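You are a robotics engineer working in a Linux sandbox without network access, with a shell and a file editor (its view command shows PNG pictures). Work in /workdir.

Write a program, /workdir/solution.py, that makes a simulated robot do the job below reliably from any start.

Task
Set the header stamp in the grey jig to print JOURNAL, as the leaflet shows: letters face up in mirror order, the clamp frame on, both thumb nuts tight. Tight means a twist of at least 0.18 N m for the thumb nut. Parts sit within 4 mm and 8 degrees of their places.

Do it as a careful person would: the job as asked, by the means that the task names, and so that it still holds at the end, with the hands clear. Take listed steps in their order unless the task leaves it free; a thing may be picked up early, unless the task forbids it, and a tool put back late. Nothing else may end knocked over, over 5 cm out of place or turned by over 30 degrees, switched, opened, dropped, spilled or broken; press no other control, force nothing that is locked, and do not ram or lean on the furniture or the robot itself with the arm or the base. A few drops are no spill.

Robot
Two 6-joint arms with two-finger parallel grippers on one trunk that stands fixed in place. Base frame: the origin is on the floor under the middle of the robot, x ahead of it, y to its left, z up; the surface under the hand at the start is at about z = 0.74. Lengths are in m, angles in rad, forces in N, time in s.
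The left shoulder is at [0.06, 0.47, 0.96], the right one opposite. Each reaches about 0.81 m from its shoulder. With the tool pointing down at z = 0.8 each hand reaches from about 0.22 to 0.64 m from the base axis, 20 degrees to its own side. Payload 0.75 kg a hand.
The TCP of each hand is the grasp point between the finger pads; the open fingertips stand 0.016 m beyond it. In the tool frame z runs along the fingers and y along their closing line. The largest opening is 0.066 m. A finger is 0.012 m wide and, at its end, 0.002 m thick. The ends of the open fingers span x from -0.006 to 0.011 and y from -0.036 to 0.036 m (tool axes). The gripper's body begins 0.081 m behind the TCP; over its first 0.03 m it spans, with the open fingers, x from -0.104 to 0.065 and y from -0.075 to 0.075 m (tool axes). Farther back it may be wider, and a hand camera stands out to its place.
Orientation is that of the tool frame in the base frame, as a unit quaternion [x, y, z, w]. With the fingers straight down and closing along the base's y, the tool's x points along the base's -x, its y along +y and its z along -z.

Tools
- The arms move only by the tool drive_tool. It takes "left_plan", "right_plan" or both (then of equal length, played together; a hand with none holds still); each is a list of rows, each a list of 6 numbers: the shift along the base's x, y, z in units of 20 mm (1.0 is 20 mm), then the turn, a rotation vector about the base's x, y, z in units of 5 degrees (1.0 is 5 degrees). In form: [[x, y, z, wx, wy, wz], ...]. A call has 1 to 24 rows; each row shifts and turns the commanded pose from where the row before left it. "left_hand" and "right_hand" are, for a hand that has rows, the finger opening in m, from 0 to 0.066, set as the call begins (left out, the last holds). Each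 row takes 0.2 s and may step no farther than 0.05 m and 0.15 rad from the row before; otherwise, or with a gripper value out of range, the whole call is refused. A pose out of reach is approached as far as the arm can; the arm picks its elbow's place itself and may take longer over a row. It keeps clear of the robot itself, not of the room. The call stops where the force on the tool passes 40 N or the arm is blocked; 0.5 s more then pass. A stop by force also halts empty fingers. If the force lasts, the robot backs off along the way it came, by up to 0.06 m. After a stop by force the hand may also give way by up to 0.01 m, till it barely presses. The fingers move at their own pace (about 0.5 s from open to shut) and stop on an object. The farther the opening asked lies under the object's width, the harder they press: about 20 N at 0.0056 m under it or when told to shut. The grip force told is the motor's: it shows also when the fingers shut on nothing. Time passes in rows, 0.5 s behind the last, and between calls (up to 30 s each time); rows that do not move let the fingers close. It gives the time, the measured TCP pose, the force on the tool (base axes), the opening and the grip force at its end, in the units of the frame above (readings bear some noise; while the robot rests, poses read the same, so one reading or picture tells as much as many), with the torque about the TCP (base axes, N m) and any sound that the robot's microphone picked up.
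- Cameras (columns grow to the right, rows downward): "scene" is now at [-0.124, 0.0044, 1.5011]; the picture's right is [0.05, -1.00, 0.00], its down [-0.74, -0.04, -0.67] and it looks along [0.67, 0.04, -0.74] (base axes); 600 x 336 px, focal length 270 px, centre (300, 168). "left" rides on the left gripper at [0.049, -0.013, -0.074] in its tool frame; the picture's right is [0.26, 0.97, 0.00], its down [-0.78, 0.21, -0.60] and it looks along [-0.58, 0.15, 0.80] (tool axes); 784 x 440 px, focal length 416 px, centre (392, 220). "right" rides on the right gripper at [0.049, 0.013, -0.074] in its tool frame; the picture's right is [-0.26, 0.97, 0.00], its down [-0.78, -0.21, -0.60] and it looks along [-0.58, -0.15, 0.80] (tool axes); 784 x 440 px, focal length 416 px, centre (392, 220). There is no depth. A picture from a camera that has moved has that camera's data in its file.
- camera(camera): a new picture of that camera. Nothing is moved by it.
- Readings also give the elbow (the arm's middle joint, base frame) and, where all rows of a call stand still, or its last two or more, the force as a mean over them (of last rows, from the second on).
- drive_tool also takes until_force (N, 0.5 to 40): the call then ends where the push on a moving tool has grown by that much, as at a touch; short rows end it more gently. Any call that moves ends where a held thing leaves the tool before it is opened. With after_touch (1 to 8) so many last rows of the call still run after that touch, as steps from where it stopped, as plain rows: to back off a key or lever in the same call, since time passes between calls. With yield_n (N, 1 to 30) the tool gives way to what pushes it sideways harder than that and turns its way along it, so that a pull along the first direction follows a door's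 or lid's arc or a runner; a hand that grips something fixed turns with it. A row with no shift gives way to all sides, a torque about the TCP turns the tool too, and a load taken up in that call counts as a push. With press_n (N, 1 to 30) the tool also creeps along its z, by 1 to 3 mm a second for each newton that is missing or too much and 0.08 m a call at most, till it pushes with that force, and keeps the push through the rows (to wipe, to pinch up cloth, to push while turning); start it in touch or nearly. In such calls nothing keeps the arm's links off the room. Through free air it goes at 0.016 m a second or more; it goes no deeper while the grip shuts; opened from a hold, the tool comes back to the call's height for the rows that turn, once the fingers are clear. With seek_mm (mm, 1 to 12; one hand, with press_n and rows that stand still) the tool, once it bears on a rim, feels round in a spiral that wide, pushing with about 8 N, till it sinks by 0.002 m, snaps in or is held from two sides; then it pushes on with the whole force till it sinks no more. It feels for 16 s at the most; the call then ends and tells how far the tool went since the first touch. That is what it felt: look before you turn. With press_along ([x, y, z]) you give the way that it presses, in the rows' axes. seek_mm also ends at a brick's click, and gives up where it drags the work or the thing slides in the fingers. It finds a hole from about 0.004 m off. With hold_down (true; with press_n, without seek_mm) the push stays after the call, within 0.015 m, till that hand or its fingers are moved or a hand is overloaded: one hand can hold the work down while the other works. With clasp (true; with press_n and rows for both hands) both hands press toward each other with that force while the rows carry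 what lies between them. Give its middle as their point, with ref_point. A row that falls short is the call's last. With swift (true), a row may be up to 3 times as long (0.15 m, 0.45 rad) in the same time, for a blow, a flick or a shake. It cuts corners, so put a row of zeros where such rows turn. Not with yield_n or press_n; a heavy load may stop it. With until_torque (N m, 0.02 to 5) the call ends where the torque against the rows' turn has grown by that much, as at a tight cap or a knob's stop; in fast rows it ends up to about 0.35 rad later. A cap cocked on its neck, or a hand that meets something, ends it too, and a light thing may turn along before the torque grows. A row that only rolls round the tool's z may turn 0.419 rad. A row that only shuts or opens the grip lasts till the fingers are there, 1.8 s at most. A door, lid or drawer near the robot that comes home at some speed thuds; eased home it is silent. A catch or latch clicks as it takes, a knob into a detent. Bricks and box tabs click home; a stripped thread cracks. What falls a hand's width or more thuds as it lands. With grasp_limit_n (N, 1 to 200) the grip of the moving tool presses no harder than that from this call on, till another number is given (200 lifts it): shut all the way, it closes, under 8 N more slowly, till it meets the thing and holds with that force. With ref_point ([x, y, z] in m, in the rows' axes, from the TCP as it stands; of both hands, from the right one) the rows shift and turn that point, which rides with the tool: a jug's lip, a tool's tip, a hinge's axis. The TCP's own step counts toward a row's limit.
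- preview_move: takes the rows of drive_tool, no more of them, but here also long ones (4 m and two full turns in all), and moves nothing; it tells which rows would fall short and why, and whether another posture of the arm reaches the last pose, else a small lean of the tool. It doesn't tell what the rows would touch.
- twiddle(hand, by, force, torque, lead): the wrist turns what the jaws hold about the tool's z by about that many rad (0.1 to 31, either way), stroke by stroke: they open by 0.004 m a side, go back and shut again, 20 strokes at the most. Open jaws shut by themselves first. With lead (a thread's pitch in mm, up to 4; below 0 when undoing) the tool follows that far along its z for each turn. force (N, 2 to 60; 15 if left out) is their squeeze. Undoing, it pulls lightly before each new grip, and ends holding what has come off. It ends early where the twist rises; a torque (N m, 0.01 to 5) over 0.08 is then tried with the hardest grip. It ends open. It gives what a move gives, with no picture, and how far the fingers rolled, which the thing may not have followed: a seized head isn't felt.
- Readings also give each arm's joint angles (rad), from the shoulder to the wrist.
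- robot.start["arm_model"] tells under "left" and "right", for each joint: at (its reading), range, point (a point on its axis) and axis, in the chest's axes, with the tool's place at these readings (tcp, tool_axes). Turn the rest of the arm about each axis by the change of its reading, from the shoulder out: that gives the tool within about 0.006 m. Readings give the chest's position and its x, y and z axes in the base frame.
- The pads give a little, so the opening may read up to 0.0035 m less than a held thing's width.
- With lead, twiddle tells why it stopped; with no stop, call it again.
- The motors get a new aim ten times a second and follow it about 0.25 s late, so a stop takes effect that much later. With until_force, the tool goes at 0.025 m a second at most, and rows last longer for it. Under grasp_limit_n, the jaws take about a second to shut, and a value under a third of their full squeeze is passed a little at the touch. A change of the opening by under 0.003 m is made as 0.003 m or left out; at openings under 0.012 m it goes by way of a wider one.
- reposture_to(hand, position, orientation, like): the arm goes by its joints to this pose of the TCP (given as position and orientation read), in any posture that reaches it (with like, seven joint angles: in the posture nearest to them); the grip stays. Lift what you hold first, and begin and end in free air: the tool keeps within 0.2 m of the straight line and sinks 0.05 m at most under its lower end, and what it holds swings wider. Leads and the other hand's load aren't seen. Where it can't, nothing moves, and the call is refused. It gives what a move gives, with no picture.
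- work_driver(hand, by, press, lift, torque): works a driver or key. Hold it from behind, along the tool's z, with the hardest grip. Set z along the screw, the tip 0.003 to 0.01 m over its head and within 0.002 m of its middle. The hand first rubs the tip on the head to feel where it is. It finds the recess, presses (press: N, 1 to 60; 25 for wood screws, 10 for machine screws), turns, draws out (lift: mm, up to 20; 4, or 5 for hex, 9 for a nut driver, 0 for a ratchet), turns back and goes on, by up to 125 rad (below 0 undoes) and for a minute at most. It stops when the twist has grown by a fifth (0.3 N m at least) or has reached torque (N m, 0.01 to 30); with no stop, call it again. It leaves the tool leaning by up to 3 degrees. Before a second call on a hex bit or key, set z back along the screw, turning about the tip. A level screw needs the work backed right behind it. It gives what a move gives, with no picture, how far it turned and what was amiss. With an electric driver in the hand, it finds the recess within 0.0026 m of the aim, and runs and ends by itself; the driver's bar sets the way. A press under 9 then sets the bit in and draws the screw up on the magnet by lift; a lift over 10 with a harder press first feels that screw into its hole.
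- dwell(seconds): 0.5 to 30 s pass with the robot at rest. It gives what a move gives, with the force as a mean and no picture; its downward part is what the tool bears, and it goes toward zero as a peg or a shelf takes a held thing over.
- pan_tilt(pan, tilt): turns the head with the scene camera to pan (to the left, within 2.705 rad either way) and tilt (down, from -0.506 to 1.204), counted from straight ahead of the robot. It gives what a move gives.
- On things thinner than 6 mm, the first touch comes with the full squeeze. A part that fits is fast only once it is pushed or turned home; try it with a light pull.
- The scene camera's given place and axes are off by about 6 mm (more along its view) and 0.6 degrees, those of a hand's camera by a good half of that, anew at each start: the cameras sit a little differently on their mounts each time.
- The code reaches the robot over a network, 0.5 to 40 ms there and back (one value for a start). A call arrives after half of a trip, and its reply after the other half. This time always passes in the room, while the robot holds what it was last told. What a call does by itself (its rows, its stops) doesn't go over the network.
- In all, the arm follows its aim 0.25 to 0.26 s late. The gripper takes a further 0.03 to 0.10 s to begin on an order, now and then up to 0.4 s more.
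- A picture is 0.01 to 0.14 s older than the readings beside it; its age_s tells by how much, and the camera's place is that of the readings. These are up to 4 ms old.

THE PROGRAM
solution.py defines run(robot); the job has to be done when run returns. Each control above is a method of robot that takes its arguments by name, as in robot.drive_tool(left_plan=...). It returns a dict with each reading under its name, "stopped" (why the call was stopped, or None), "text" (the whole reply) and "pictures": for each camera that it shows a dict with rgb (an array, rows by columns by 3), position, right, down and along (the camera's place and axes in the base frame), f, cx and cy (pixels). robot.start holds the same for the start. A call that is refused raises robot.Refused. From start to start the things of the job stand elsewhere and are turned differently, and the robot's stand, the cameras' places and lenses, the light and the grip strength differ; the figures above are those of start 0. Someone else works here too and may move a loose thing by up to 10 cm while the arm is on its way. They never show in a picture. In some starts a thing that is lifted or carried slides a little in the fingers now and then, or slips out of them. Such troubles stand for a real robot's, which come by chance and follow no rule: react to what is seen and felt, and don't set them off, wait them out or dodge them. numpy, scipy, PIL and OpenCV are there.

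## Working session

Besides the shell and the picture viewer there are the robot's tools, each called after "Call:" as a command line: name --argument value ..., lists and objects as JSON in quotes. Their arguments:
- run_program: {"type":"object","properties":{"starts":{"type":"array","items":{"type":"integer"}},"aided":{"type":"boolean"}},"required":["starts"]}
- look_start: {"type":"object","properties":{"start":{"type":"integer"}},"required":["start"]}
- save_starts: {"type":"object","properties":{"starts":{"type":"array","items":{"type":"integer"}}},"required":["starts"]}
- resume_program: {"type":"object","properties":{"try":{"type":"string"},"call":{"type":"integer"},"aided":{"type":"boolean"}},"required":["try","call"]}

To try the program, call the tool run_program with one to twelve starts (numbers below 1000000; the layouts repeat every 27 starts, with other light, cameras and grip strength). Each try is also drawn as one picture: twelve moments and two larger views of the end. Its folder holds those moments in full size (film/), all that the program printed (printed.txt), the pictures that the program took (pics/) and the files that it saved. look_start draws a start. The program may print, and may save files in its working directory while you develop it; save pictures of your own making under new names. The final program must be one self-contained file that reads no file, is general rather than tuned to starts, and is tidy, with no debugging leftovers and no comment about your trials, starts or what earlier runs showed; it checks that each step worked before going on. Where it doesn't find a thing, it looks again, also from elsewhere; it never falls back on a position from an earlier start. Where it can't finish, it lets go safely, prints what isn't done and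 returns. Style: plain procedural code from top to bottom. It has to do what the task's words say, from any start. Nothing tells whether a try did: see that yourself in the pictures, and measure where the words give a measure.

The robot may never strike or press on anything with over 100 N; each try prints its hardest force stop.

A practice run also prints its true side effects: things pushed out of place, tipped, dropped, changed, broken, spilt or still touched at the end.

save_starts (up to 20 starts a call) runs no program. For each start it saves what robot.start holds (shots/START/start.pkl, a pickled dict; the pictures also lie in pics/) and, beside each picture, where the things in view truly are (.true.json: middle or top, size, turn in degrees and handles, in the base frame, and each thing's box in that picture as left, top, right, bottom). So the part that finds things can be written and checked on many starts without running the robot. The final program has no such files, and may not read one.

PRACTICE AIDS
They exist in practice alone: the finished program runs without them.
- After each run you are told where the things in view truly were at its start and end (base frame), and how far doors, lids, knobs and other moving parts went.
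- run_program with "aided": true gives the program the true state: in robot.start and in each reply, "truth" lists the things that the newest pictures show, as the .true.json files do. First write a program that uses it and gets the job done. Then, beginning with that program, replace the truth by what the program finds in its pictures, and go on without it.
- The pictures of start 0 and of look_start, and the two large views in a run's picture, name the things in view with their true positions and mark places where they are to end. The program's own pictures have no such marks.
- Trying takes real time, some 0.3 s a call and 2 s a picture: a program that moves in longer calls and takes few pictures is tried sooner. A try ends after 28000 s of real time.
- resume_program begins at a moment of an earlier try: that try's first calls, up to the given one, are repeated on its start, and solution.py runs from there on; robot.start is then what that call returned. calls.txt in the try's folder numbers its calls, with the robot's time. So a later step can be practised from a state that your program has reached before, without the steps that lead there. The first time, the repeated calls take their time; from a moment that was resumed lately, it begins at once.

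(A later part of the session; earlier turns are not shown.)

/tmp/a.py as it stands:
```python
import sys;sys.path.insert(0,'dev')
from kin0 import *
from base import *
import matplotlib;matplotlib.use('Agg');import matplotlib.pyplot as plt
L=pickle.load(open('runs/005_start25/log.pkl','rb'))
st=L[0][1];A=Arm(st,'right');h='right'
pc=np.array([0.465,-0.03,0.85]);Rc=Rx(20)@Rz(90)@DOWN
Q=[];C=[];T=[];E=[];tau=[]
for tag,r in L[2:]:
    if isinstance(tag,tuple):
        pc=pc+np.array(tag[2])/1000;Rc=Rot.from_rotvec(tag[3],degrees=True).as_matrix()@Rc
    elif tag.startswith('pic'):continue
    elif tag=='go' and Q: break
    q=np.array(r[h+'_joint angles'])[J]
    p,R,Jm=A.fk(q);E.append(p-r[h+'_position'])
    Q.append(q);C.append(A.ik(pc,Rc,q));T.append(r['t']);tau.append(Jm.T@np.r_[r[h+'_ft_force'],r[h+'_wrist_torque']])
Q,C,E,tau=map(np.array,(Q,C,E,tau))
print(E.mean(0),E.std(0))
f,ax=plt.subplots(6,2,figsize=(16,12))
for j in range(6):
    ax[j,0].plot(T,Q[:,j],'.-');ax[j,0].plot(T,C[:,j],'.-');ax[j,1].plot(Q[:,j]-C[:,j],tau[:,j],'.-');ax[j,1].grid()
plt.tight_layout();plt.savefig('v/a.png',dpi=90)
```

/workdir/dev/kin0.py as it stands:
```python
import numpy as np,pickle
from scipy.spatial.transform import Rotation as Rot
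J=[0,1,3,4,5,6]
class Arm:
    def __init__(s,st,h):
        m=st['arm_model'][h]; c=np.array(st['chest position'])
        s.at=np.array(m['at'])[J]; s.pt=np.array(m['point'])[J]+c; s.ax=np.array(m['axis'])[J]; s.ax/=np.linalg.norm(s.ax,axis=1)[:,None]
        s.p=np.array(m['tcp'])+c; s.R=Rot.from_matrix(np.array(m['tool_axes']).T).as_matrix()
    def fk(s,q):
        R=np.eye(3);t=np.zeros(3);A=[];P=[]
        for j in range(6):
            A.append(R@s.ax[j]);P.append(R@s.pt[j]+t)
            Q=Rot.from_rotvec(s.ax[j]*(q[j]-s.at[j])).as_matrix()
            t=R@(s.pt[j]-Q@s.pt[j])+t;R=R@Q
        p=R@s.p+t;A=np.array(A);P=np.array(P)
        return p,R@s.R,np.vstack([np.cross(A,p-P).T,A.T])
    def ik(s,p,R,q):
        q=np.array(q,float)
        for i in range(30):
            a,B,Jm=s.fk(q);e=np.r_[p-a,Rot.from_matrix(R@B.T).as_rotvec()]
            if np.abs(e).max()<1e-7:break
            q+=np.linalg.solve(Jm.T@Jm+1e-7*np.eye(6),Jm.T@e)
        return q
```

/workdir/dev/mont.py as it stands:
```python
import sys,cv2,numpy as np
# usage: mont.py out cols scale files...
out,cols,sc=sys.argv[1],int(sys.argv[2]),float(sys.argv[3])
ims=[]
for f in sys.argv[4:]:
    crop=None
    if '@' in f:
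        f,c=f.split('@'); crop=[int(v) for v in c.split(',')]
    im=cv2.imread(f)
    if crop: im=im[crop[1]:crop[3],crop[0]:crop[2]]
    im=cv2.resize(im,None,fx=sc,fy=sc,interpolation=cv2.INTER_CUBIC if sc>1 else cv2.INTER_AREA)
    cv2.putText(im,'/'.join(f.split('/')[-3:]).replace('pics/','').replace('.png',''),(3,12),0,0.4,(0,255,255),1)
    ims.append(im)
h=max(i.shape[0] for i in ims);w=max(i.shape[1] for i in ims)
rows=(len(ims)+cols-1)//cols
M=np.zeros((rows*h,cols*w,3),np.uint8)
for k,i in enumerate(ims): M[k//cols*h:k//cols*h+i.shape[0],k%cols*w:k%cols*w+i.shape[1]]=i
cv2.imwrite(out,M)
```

View /workdir/v/a.png

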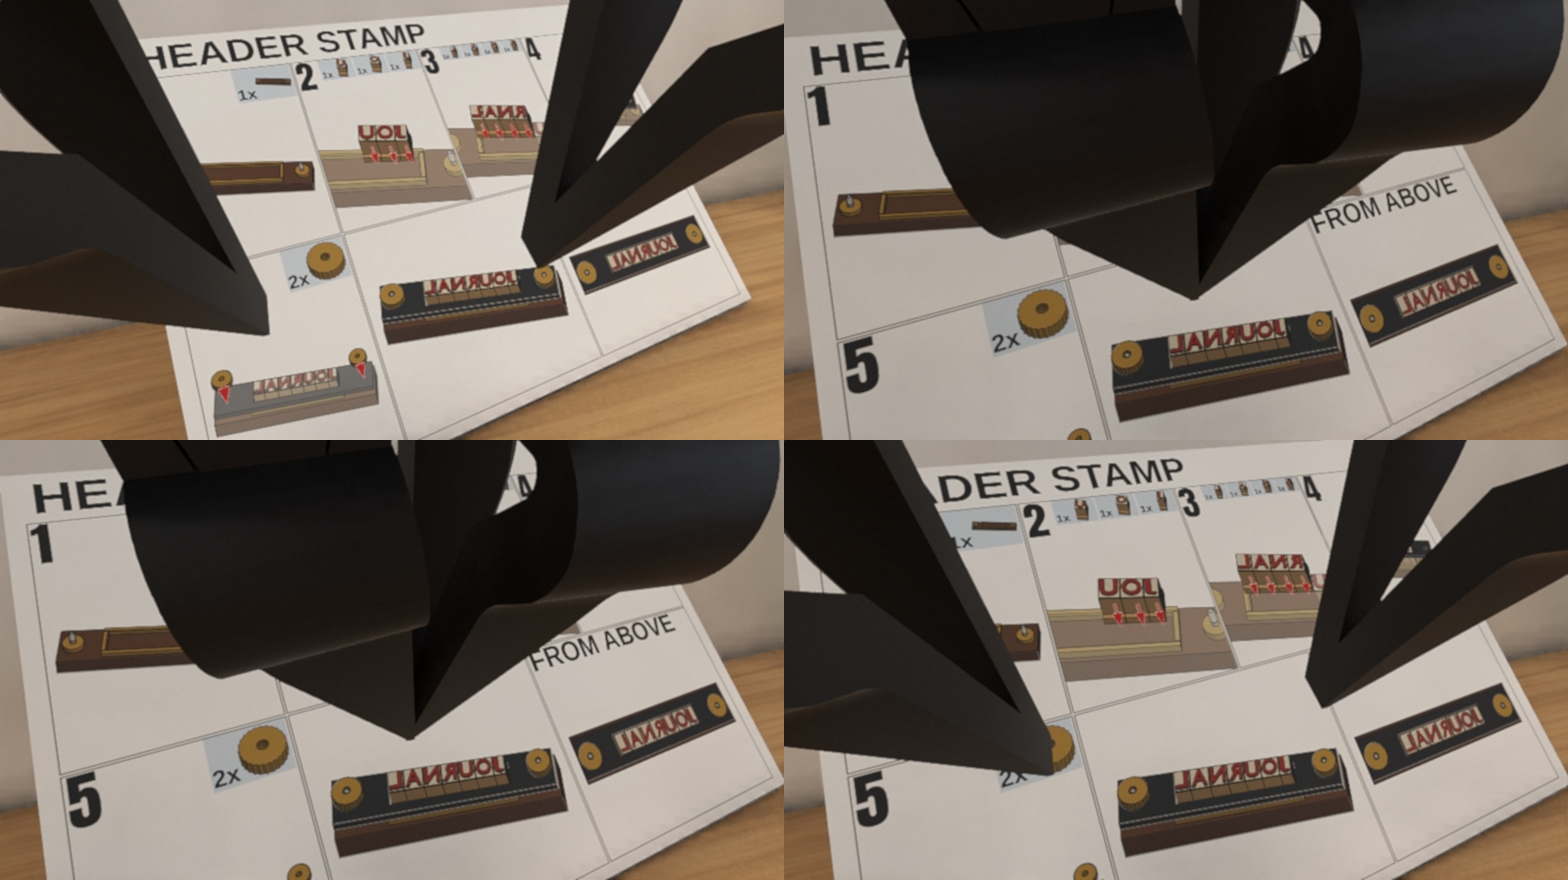

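```bash
cd /workdir; cat > dev/plot.py <<'E'
import cv2,numpy as np
COL=[(200,0,0),(0,0,220),(0,150,0),(0,140,220),(160,0,160),(100,100,100)]
def panel(series,w=700,h=180,title='',lines=True):
    im=np.full((h,w,3),255,np.uint8)
    xs=np.concatenate([np.asarray(s[0],float) for s in series]);ys=np.concatenate([np.asarray(s[1],float) for s in series])
    x0,x1,y0,y1=xs.min(),xs.max()+1e-9,ys.min(),ys.max()+1e-9
    f=lambda x,y:(int(50+(x-x0)/(x1-x0)*(w-60)),int(h-16-(y-y0)/(y1-y0)*(h-26)))
    if y0<0<y1: cv2.line(im,f(x0,0),f(x1,0),(200,200,200))
    if x0<0<x1: cv2.line(im,f(0,y0),f(0,y1),(200,200,200))
    for k,(x,y) in enumerate(series):
        P=[f(a,b) for a,b in zip(x,y)]
        if lines: cv2.polylines(im,[np.array(P)],False,COL[k%6],1,cv2.LINE_AA)
        for p in P: cv2.circle(im,p,2,COL[k%6],-1)
    for t,p in ((f'{y1:.4g}',(0,14)),(f'{y0:.4g}',(0,h-16)),(f'{x0:.4g}',(45,h-3)),(f'{x1:.4g}',(w-50,h-3)),(title,(w//2,12))): cv2.putText(im,t,p,0,0.4,(0,0,0),1,cv2.LINE_AA)
    cv2.rectangle(im,(0,0),(w-1,h-1),(0,0,0));return im
def grid(ps,cols,out):
    while len(ps)%cols: ps.append(np.zeros_like(ps[0]))
    cv2.imwrite(out,np.vstack([np.hstack(ps[i:i+cols]) for i in range(0,len(ps),cols)]))
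E
sed -i '/matplotlib/d;/^f,ax/,$d' /tmp/a.py; cat >> /tmp/a.py <<'E'
from plot import *
ps=[]
for j in range(6): ps+=[panel([(T,Q[:,j]),(T,C[:,j])],1000,title=f'q{j} blue, cmd red'),panel([(Q[:,j]-C[:,j],tau[:,j])],400,title='tau vs q-c')]
grid(ps,2,'v/a.png')
E
python3 /tmp/a.py
```

```text
[-8.19855667e-05  1.42573139e-04 -1.04595127e-04] [0.00027117 0.00026934 0.00034321]
```

View /workdir/v/a.png

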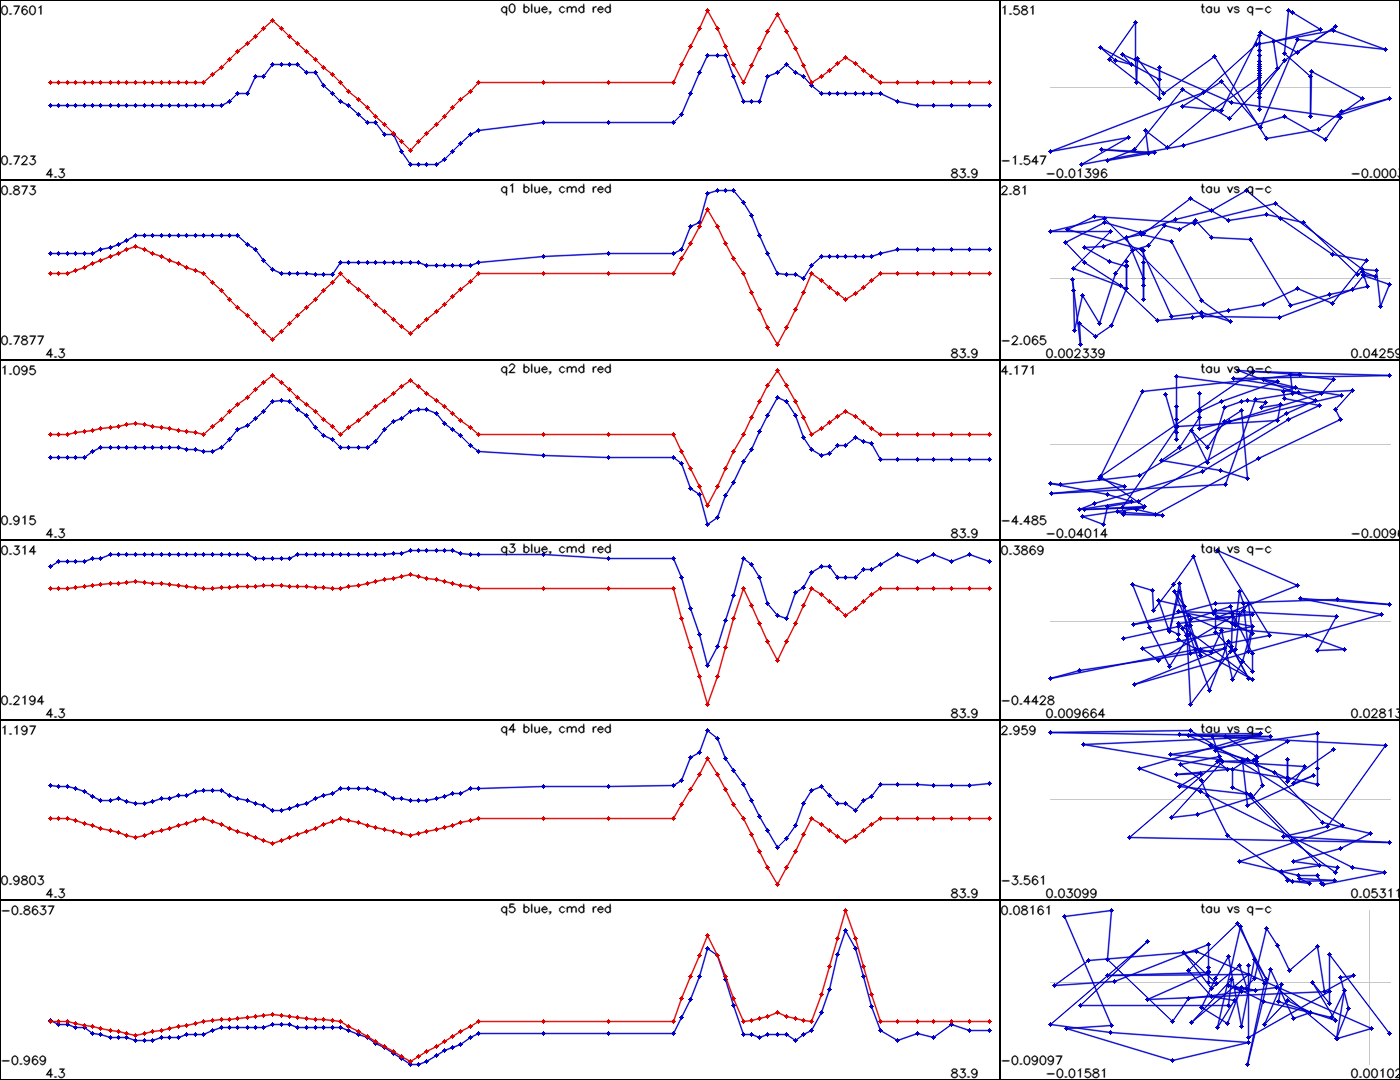

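```bash
cd /workdir; ls runs/005_start25/pics/*.png | xargs -n1 basename | tr '\n' ' '; P=(runs/005_start25/pics/*_right.png); python3 dev/mont.py v/a.png 2 1 ${P[1]} ${P[26]} ${P[27]} ${P[28]} ${P[29]} ${P[30]} ${P[31]} ${P[32]}; python3 dev/mont.py v/b.png 2 1 ${P[33]} ${P[34]} ${P[35]} ${P[36]} ${P[37]} ${P[38]}
```

```text
000_left.png 000_right.png 000_scene.png 003_right.png 011_right.png 017_right.png 022_right.png 028_right.png 034_right.png 039_right.png 045_right.png 050_right.png 056_right.png 061_right.png 067_right.png 073_right.png 084_right.png 090_right.png 095_right.png 101_right.png 106_right.png 112_right.png 114_right.png 117_right.png 119_right.png 121_right.png 123_right.png 126_right.png 128_right.png 130_right.png 133_right.png 135_right.png 137_right.png 139_right.png 142_right.png 144_right.png 146_right.png 149_right.png 151_right.png 153_right.png 156_right.png 159_left.png 162_left.png 164_left.png 166_left.png 169_left.png 171_left.png 173_left.png 175_left.png 178_left.png 180_left.png 182_left.png 184_left.png 
```

View /workdir/v/a.png

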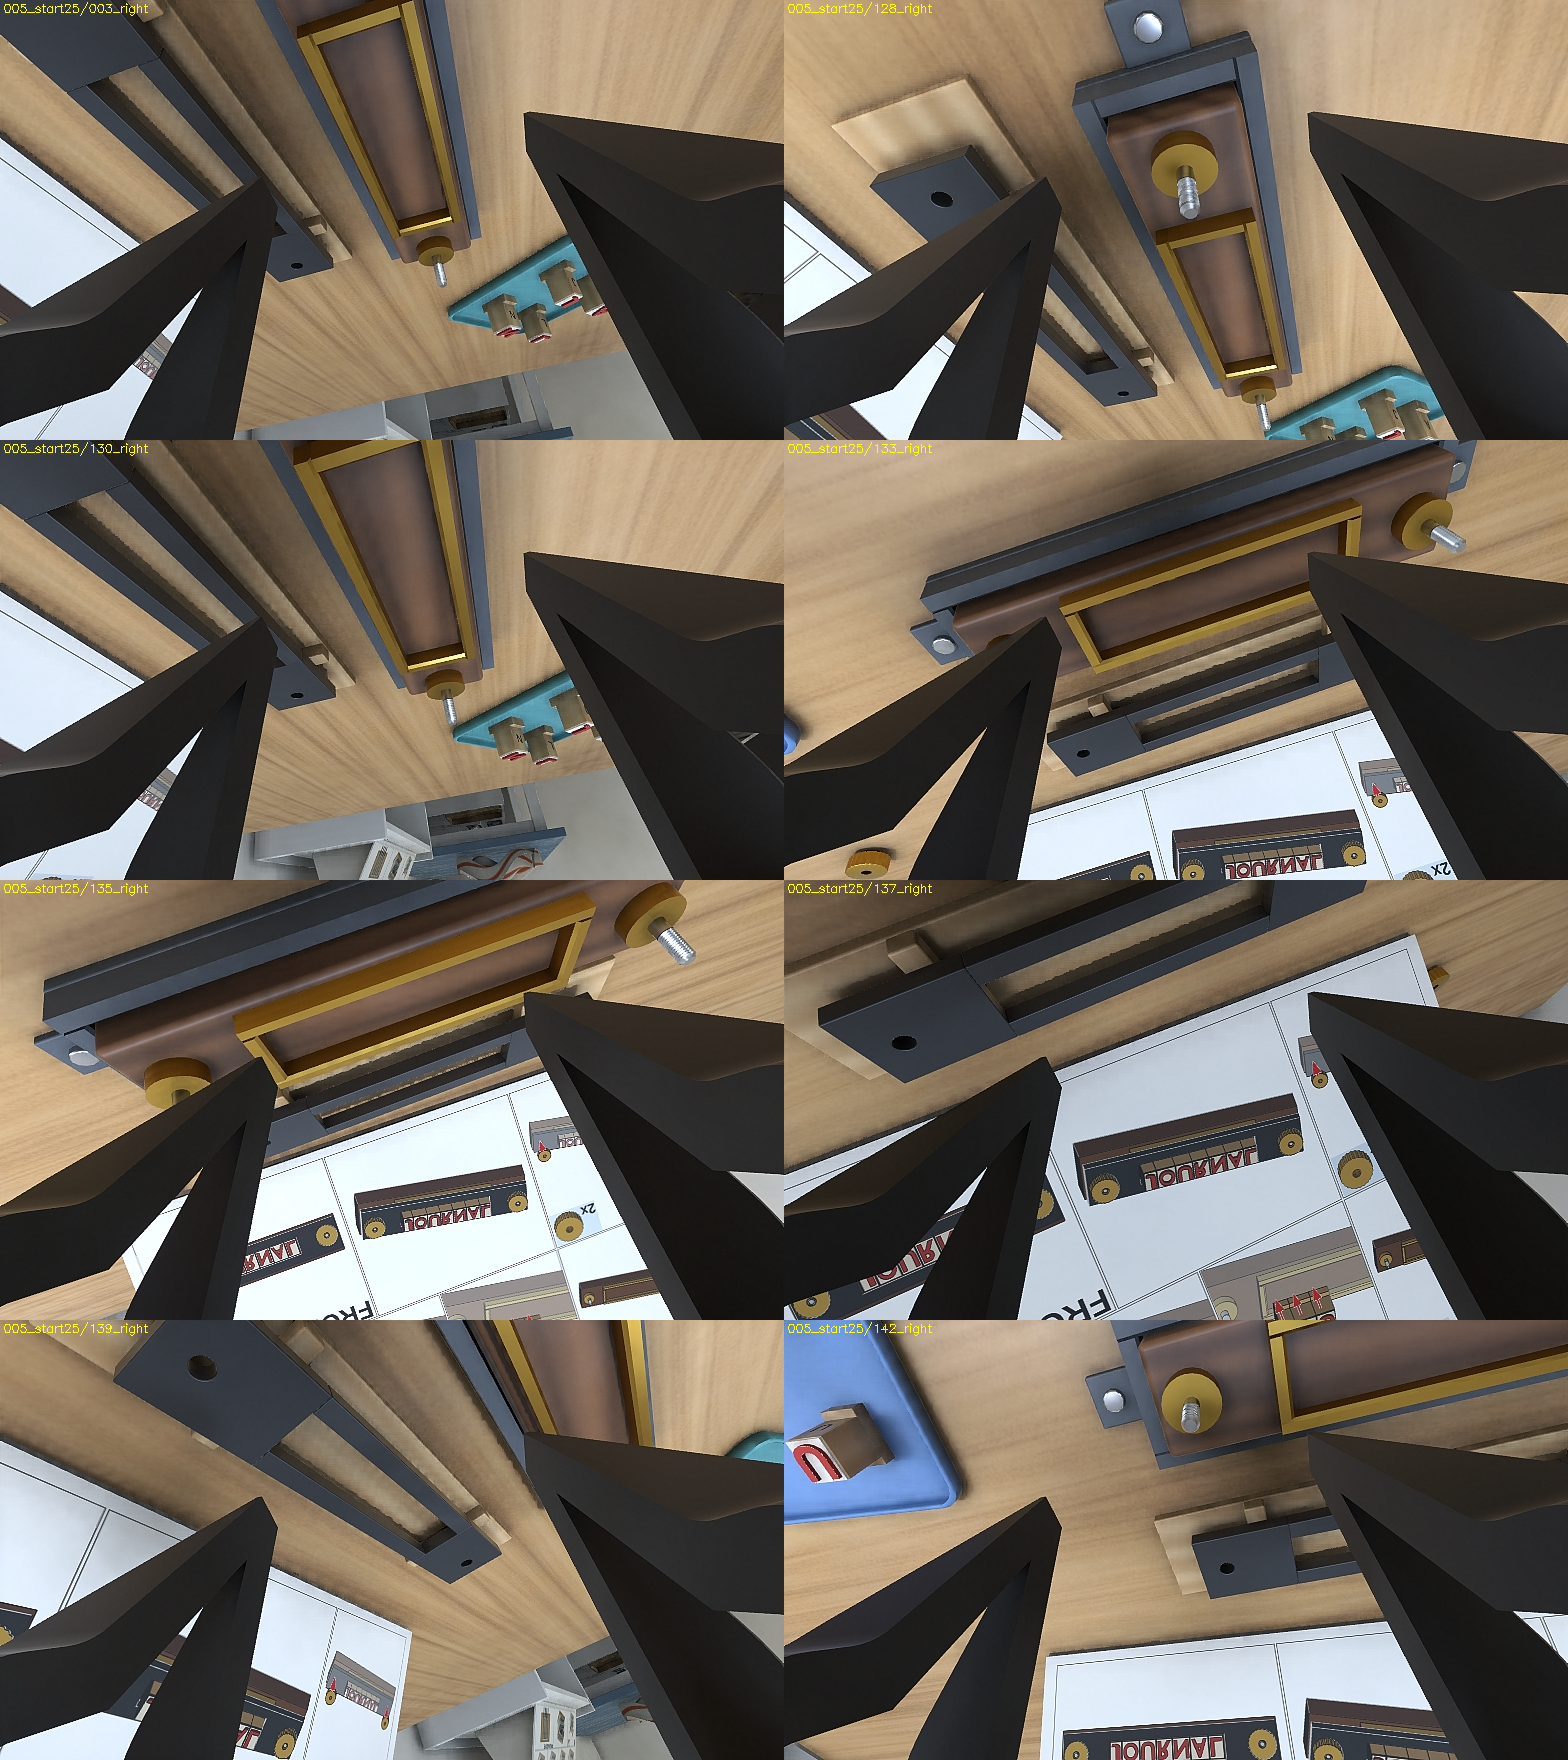

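View /workdir/v/b.png

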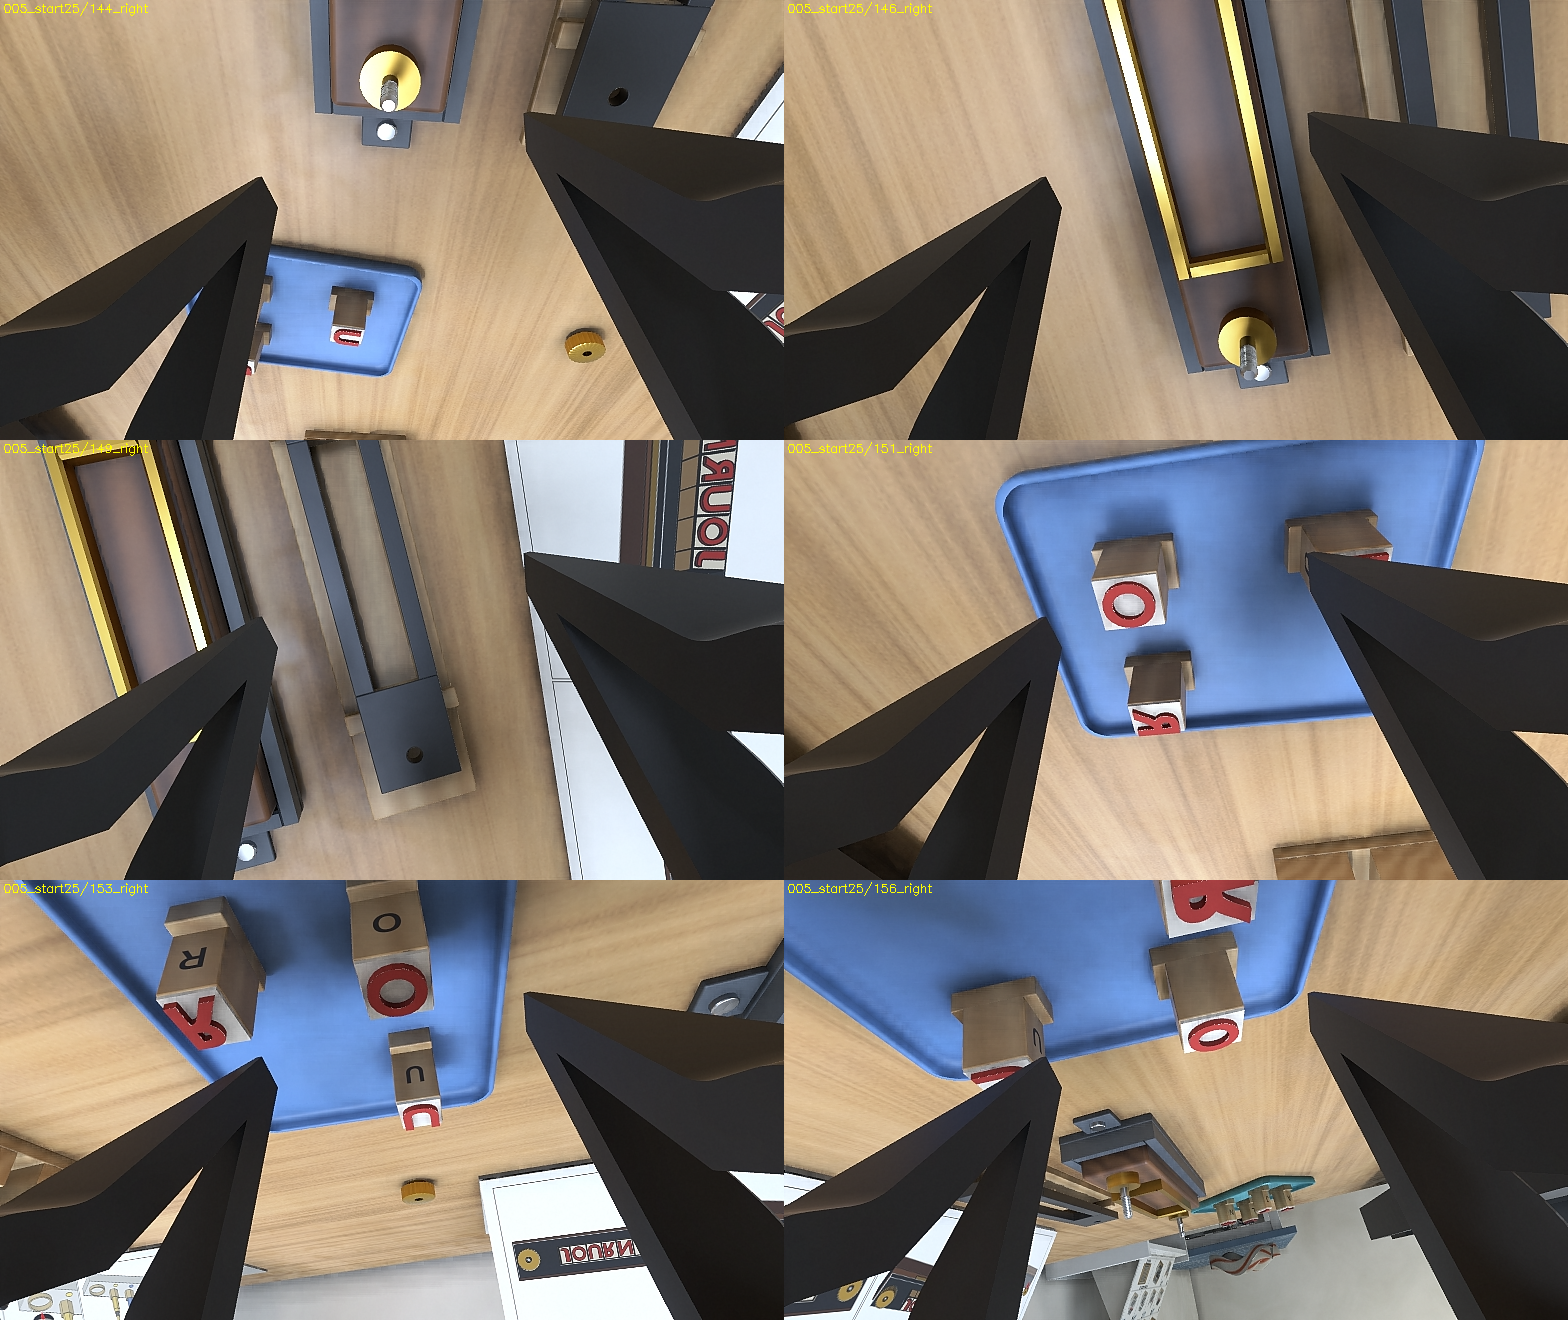

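```bash
cd /workdir; cat > /tmp/ba.py <<'E'
import numpy as np,json
from scipy.optimize import least_squares
from scipy.spatial.transform import Rotation as Rot
obs={128:[('rim',1,-1,372,244),('rim',-1,-1,470,221),('rim',1,1,442,378),('rim',-1,1,494,367),('tip',0,-1,406,213),('col',0,-1,401,170),('tip',0,1,483,428),('jig',1,-1,289,105),('jig',-1,-1,473,62),('fr',1,-1,86,185),('hole',0,-1,158,199),('hole',0,1,339,394),('fr',1,1,324,407),('fr',-1,1,373,397),('bolt',0,-1,365,27)],
146:[('rim',-1,-1,393,280),('rim',1,-1,498,261),('col',0,-1,463,340),('tip',0,-1,465,372),('jig',-1,-1,403,373),('jig',1,-1,545,353),('bolt',0,-1,477,373)],
133:[('rim',-1,-1,276,165),('rim',-1,1,577,67),('rim',1,-1,313,232),('tip',0,1,675,106),('col',0,1,641,85),('hole',0,-1,299,313),('fr',-1,-1,263,302),('fr',1,-1,294,337),('bolt',0,-1,160,206),('slot',-1,-1,348,286),('slot',1,-1,365,302),('slot',-1,1,531,220),('slot',1,1,535,240)],
135:[('rim',-1,-1,236,146),('rim',-1,1,596,24),('tip',0,1,688,77),('col',0,1,654,42),('bolt',0,-1,83,178),('rim',1,-1,283,208)],
142:[('rim',1,-1,499,114),('tip',0,-1,406,104),('col',0,-1,408,85),('jig',1,-1,373,149),('hole',0,-1,443,248),('fr',-1,-1,408,220),('fr',1,-1,427,279),('bolt',0,-1,330,81)],
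3:[('rim',1,-1,297,38),('rim',1,1,400,237),('rim',-1,1,453,220),('tip',0,1,443,284),('hole',0,1,296,265),('fr',1,1,283,283),('fr',-1,1,334,265),('slot',1,-1,87,86),('slot',-1,-1,134,67)],
139:[('fr',1,-1,114,61),('hole',0,-1,203,47),('hole',0,1,466,242),('fr',1,1,451,264),('fr',-1,1,502,233),('slot',1,-1,267,133),('slot',-1,-1,313,95),('slot',1,1,428,230),('slot',-1,1,459,211)]}
names=['rimx','rimy','rimz','sy','colz','jigx','jigy','jigz','bolty','boltz','slotx','sloty','fx','fy','fyaw']
x0=np.array([.019,.061,.772,.088,.772,.03,.115,.76,.125,.746,.011,.057,.556,.015,0.017])
cams={k:json.load(open(f'runs/005_start25/pics/{k:03d}_right.json')) for k in obs}
def res(x,v=False):
    P=dict(zip(names,x));out=[(P['fx']-.556)/.0003,(P['fy']-.015)/.0003]
    for i,(k,ob) in enumerate(obs.items()):
        c=cams[k];d=x[len(names)+6*i:][:6];R=Rot.from_rotvec(d[3:]).as_matrix()@np.array([c['right'],c['down'],c['along']]).T;p=c['position']+d[:3]
        out+=list(d[:3]/.01)+list(d[3:]/.06)
        if v:print(k,np.round(d[:3]*1000,1),np.round(np.degrees(d[3:]),2))
        for n,a,b,u,w in ob:
            if n in('fr','hole','slot'):
                l={'fr':[a*.02,b*.106],'hole':[0,b*P['sy']],'slot':[a*P['slotx'],b*P['sloty']]}[n]
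                X=Rot.from_euler('z',P['fyaw']).apply(l+[.762])+[P['fx'],P['fy'],0]
            else: X=np.array({'rim':[a*P['rimx'],b*P['rimy'],P['rimz']],'tip':[0,b*P['sy'],.798],'col':[0,b*P['sy'],P['colz']],'jig':[a*P['jigx'],b*P['jigy'],P['jigz']],'bolt':[0,b*P['bolty'],P['boltz']]}[n])+[.465,.02,0]
            q=R.T@(X-p);out+=[c['f']*q[0]/q[2]+c['cx']-u,c['f']*q[1]/q[2]+c['cy']-w]
    return np.array(out)
r=least_squares(res,np.r_[x0,np.zeros(6*len(obs))],loss='soft_l1',x_scale=.01)
print(dict(zip(names,np.round(r.x,4).tolist())));e=res(r.x,True);print(np.std(e),np.abs(e).max())
E
python3 /tmp/ba.py; python3 dev/mont.py v/a.png 2 3 runs/005_start25/pics/128_right.png@270,0,530,260 runs/005_start25/pics/153_right.png@140,0,460,260 runs/005_start25/pics/156_right.png@150,0,480,220 runs/005_start25/pics/135_right.png@480,0,740,130
```

```text
{'rimx': 0.0192, 'rimy': 0.0619, 'rimz': 0.7784, 'sy': 0.0922, 'colz': 0.7778, 'jigx': 0.0314, 'jigy': 0.1159, 'jigz': 0.7593, 'bolty': 0.1293, 'boltz': 0.7477, 'slotx': 0.0103, 'sloty': 0.0572, 'fx': 0.556, 'fy': 0.015, 'fyaw': 0.0275}
128 [ 2.1 -5.3  5.9] [-2.18  1.48 -0.63]
146 [3.6 3.8 1.1] [-2.    1.33 -0.68]
133 [ 1.  -0.1  5.4] [-1.79  1.94 -1.04]
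135 [ 6.9 -3.   8.8] [-0.86  4.21 -0.6 ]
142 [0.3 2.4 4.9] [-2.69  1.24 -1.17]
3 [ 1.8 -5.4  3.1] [-1.87  1.96 -0.66]
139 [-0.2 -4.8  2.1] [-1.9   1.64 -0.27]
1.661431504009199 9.091943607224465
```

View /workdir/v/a.png

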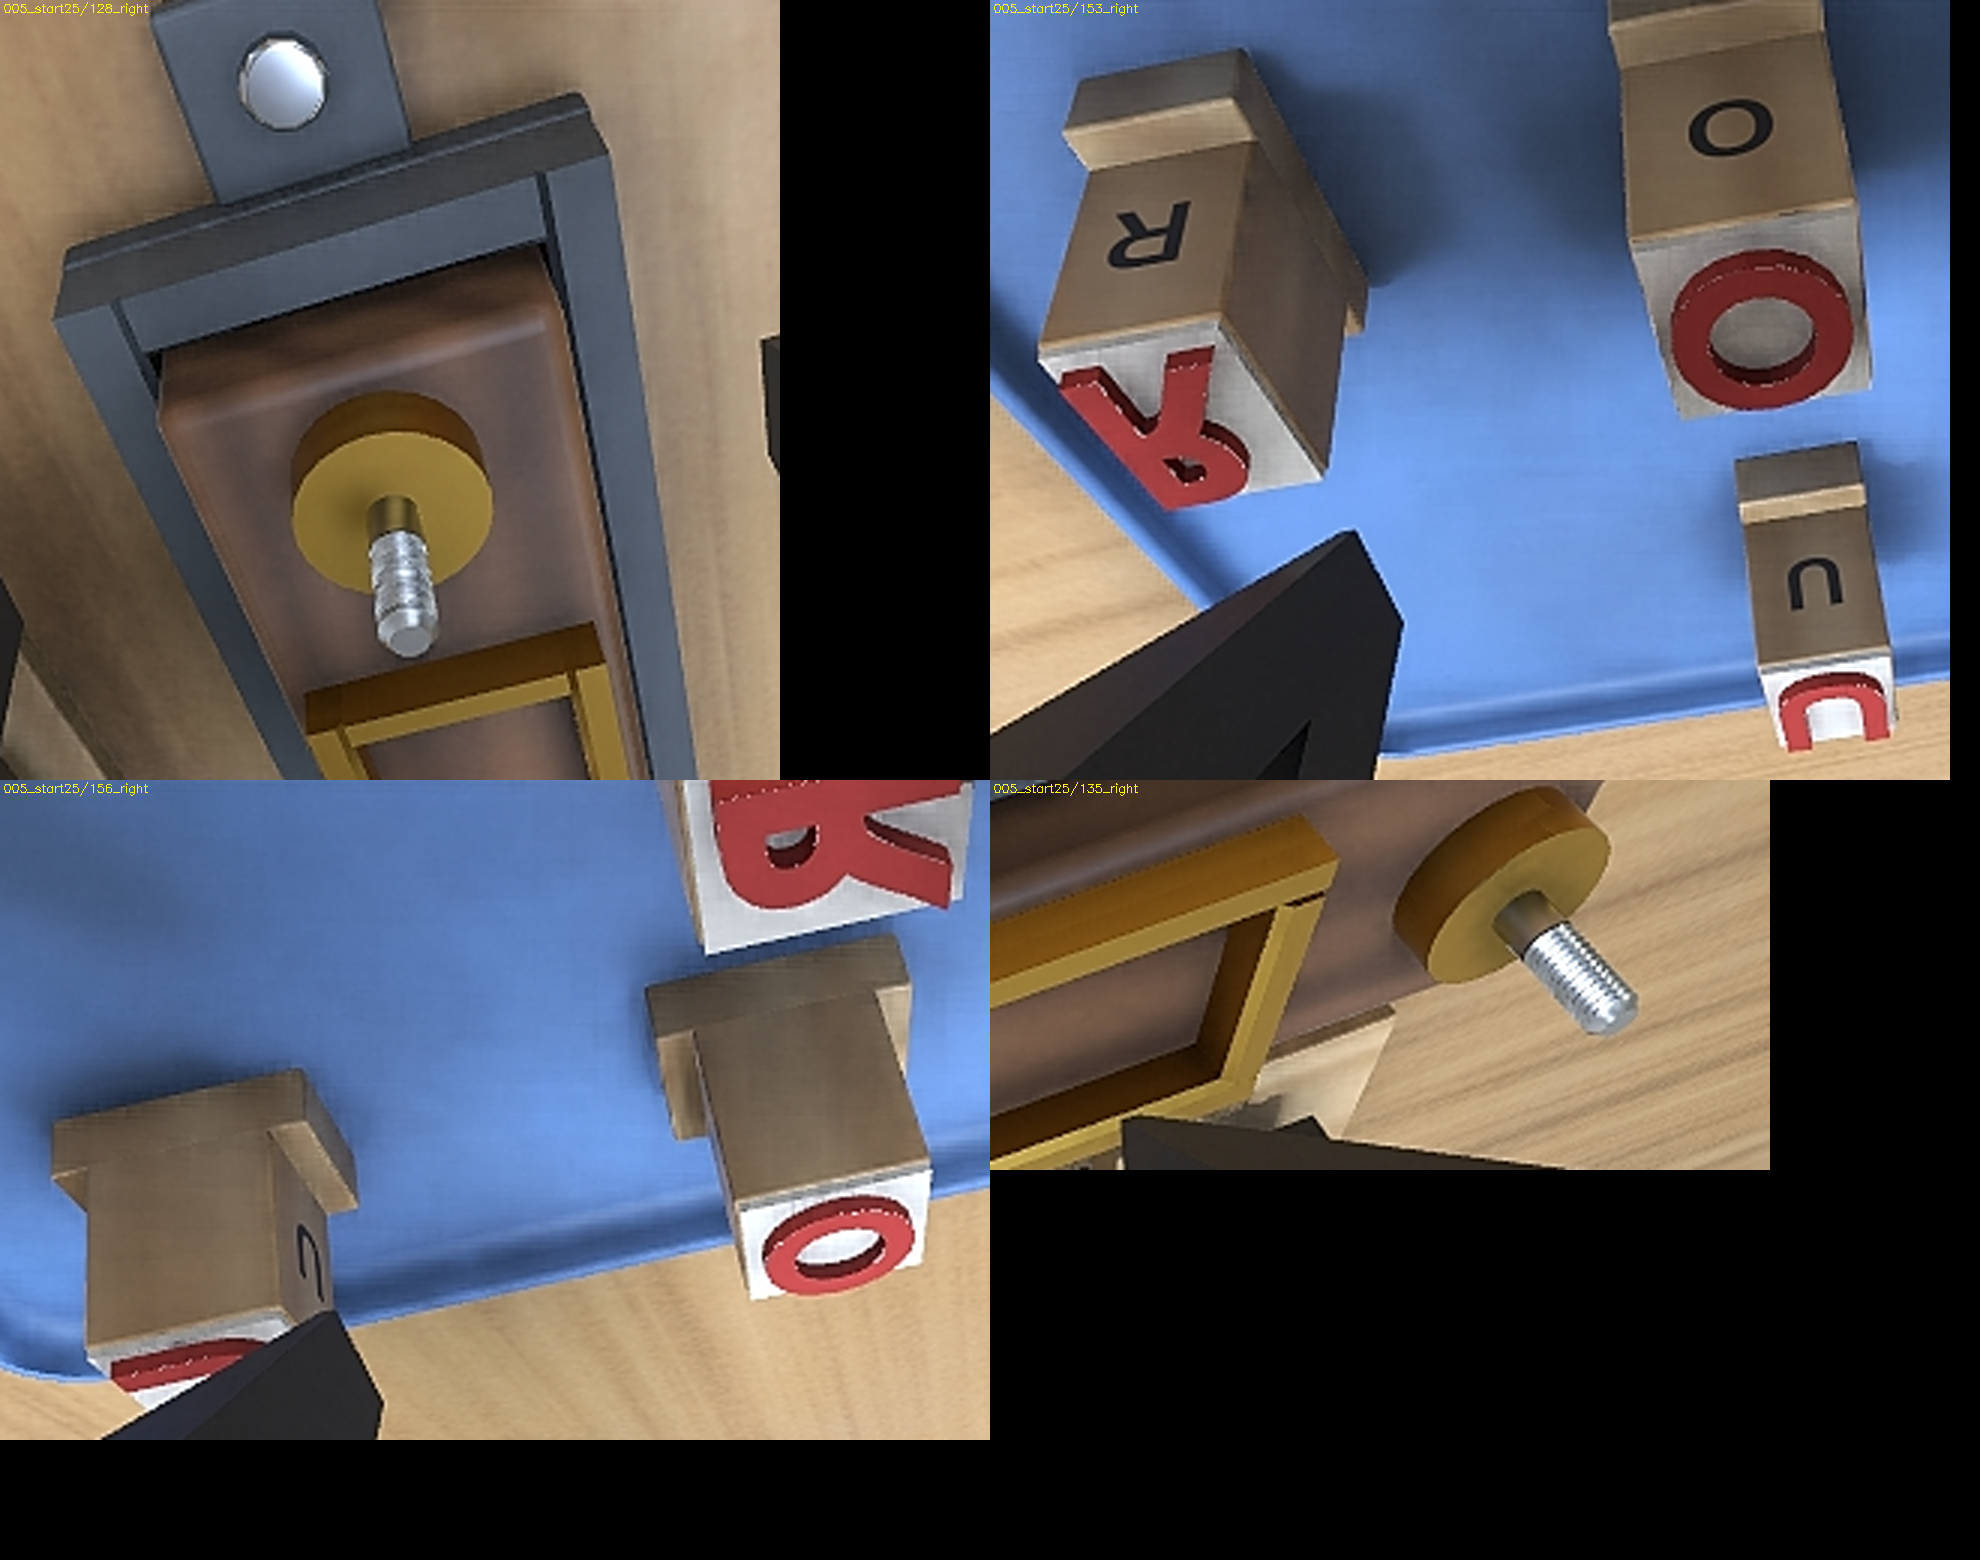

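```bash
cd /workdir; python3 - <<'E'
import cv2,numpy as np
ims=[]
for n in (128,114,117,119,121,123):
    im=cv2.imread(f'runs/005_start25/pics/{n:03d}_right.png'); im=(255*(im/255.)**0.55).astype(np.uint8)
    for x in range(0,784,100): cv2.line(im,(x,0),(x,6),(0,0,255));cv2.line(im,(x,433),(x,439),(0,0,255))
    ims.append(im)
cv2.imwrite('v/a.png',np.vstack([np.hstack(ims[i:i+2]) for i in (0,2,4)]))
E
grep -n "gap 0.0[0-5]\|gap 0.0 " runs/005_start25/printed.txt | sed 's/.*gap/gap/'
```

```text
gap 0.0499 0.1 stop None []
gap 0.035 0.2 stop None []
gap 0.02 0.1 stop None []
gap 0.0099 0.0 stop None []
gap 0.0 25.6 stop None []
gap 0.0499 0.2 stop None []
gap 0.035 0.1 stop None []
gap 0.02 0.0 stop None []
gap 0.0099 0.0 stop None []
gap 0.0 26.3 stop None []
```

View /workdir/v/a.png

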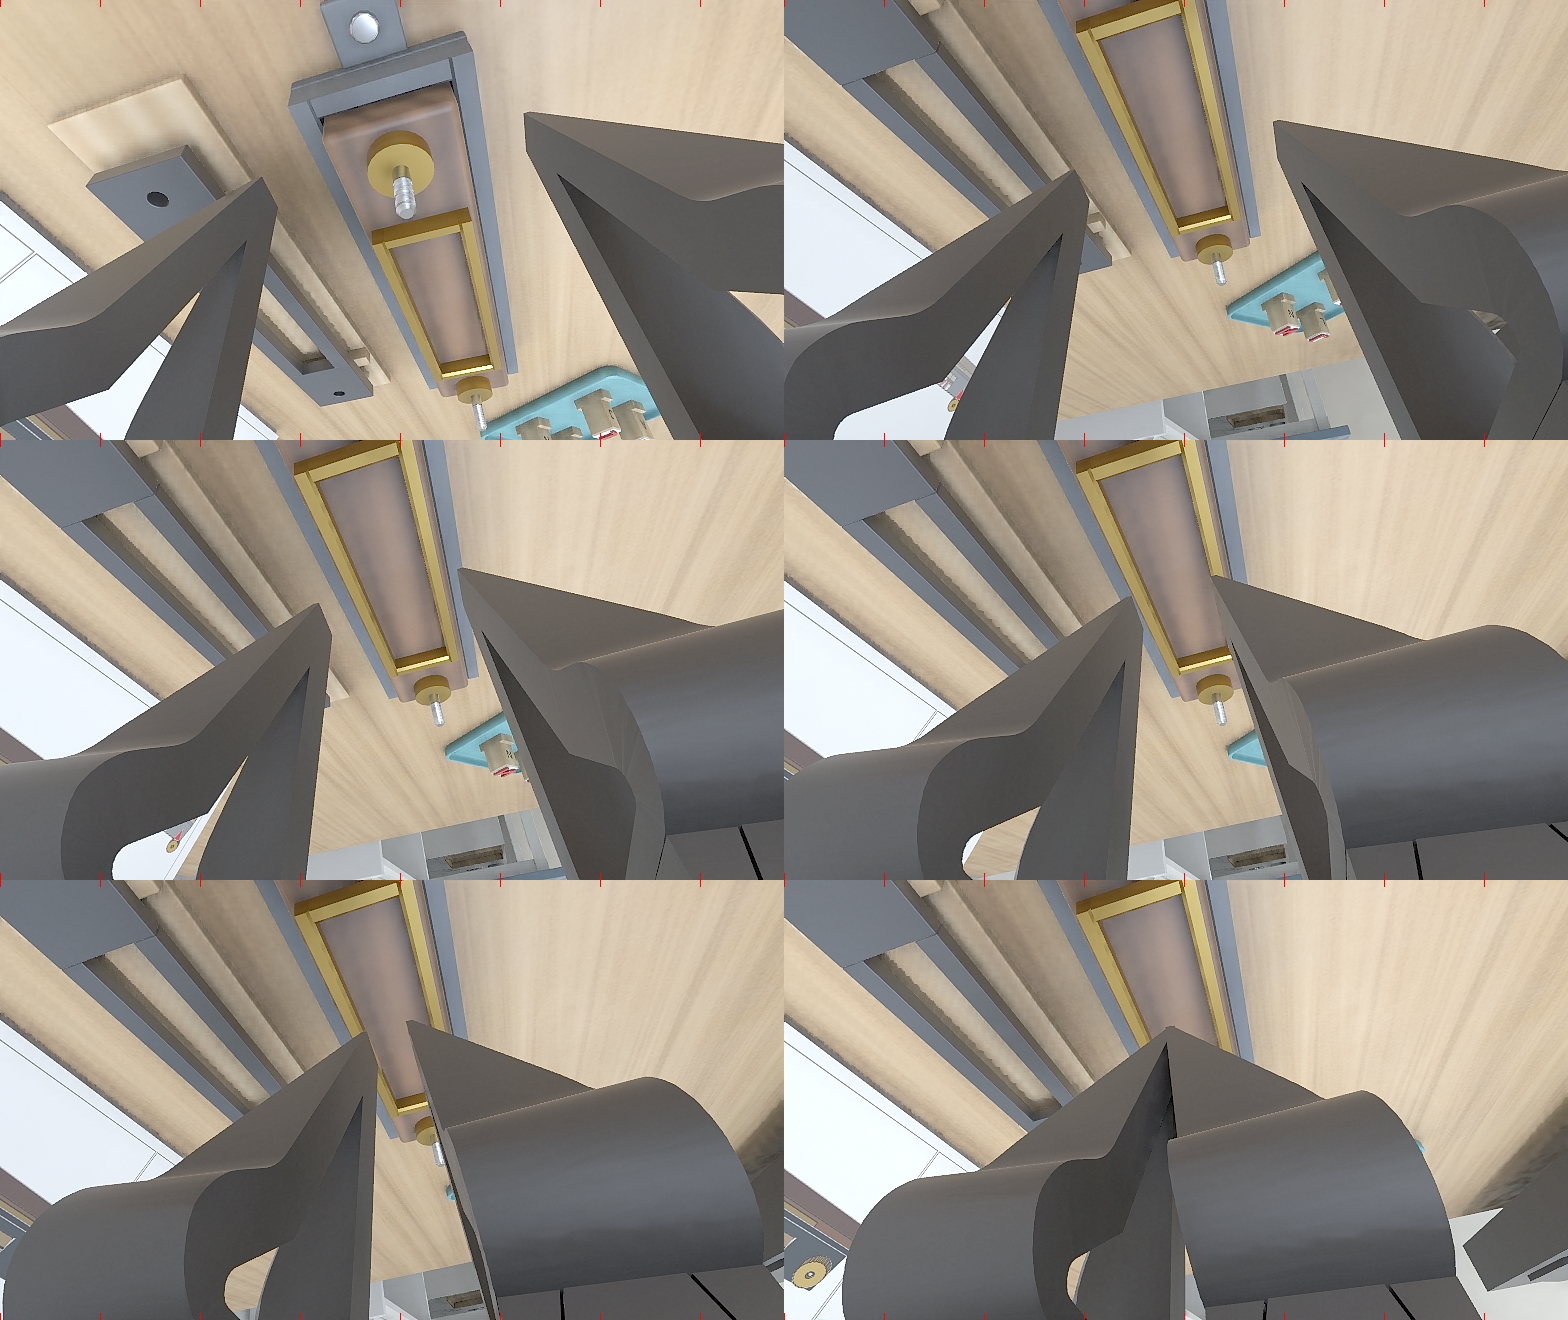

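```bash
cd /workdir; cat > /tmp/f.py <<'E'
import numpy as np,pickle
from scipy.optimize import least_squares
from scipy.spatial.transform import Rotation as Rot
for h in ('left','right'):
  M=[]
  for s in range(27):
    st=pickle.load(open(f'shots/{s}/start.pkl','rb'));c=st['pictures'][h]
    R=Rot.from_quat(st[h+'_orientation']).as_matrix();p=np.array(st[h+'_position'])
    M.append(np.r_[R.T@(c['position']-p)*1000,Rot.from_matrix(R.T@np.array([c['right'],c['down'],c['along']]).T).as_rotvec()])
  M=np.array(M);print(h,np.round(M.mean(0),4),np.round(M.std(0),4))
pc=M.mean(0)[:3];Rc=Rot.from_rotvec(M.mean(0)[3:]).as_matrix()
def pr(X):
    q=Rc.T@(np.array(X)-pc);return np.array([415.6*q[0]/q[2]+392,415.6*q[1]/q[2]+220])
A=[(66,-1,262,177),(66,1,525,113),(50,-1,288,171),(50,1,491,121),(35,-1,316,163),(35,1,459,129),(20,-1,345,156),(20,1,427,136),(10,-1,364,152),(10,1,407,141)]
B=[(66,-1,277,207),(66,1,525,151),(50,-1,304,200),(50,1,493,158),(35,-1,331,195),(20,-1,358,189)]
for nm,D in (('a',A),('b',B)):
    r=least_squares(lambda x:np.concatenate([pr([x[0],x[1]+s*(g/2+x[3]),x[2]])-[u,v] for g,s,u,v in D]),[5,0,16,0]);print(nm,r.x,np.std(r.fun))
    if nm=='a':a=r.x
    else:b=r.x
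def onplane(u,v,y):
    d=Rc@[(u-392)/415.6,(v-220)/415.6,1];return np.round(pc+d*(y-pc[1])/d[1],1)
for g,s,u,v in [(66,-1,235,440),(50,-1,272,440),(66,1,676,440),(66,-1,85,322),(50,-1,135,312),(35,-1,185,302),(66,1,700,202),(66,-1,246,241),(66,-1,110,389),(35,-1,125,322),(35,-1,62,400),(20,-1,135,420),(20,-1,165,315),(10,-1,200,320)]:
    print(g,s,onplane(u,v,a[1]+s*(g/2+a[3])))
E
python3 /tmp/f.py
```

```text
left [ 48.4968 -12.9009 -74.021   -0.5439  -0.4182   1.2644] [0.3113 0.285  0.1262 0.0012 0.0016 0.0009]
right [ 48.5574  12.9034 -74.8599  -0.4481  -0.5821   1.76  ] [0.2119 0.186  0.2019 0.0015 0.0013 0.0011]
a [ 4.27660889 -0.41323209 17.46683372  0.50706948] 0.6573319069643505
b [-5.78063231 -0.62988105 17.80891442  0.18277906] 0.36033835318451884
66 -1 [-17.9 -33.9 -38.5]
50 -1 [-17.  -25.9 -39.9]
66 1 [-10.3  33.1 -50.2]
66 -1 [ 19.1 -33.9 -41.4]
50 -1 [ 19.8 -25.9 -42.1]
35 -1 [ 20.6 -18.4 -43.1]
66 1 [ 22.7  33.1 -45.6]
66 -1 [ -0.4 -33.9  -2.9]
66 -1 [ 10.9 -33.9 -45.5]
35 -1 [ 25.7 -18.4 -49.9]
35 -1 [ 26.6 -18.4 -58. ]
20 -1 [ 26.4 -10.9 -60.4]
20 -1 [ 28.5 -10.9 -53. ]
10 -1 [ 29.9  -5.9 -55.7]
```

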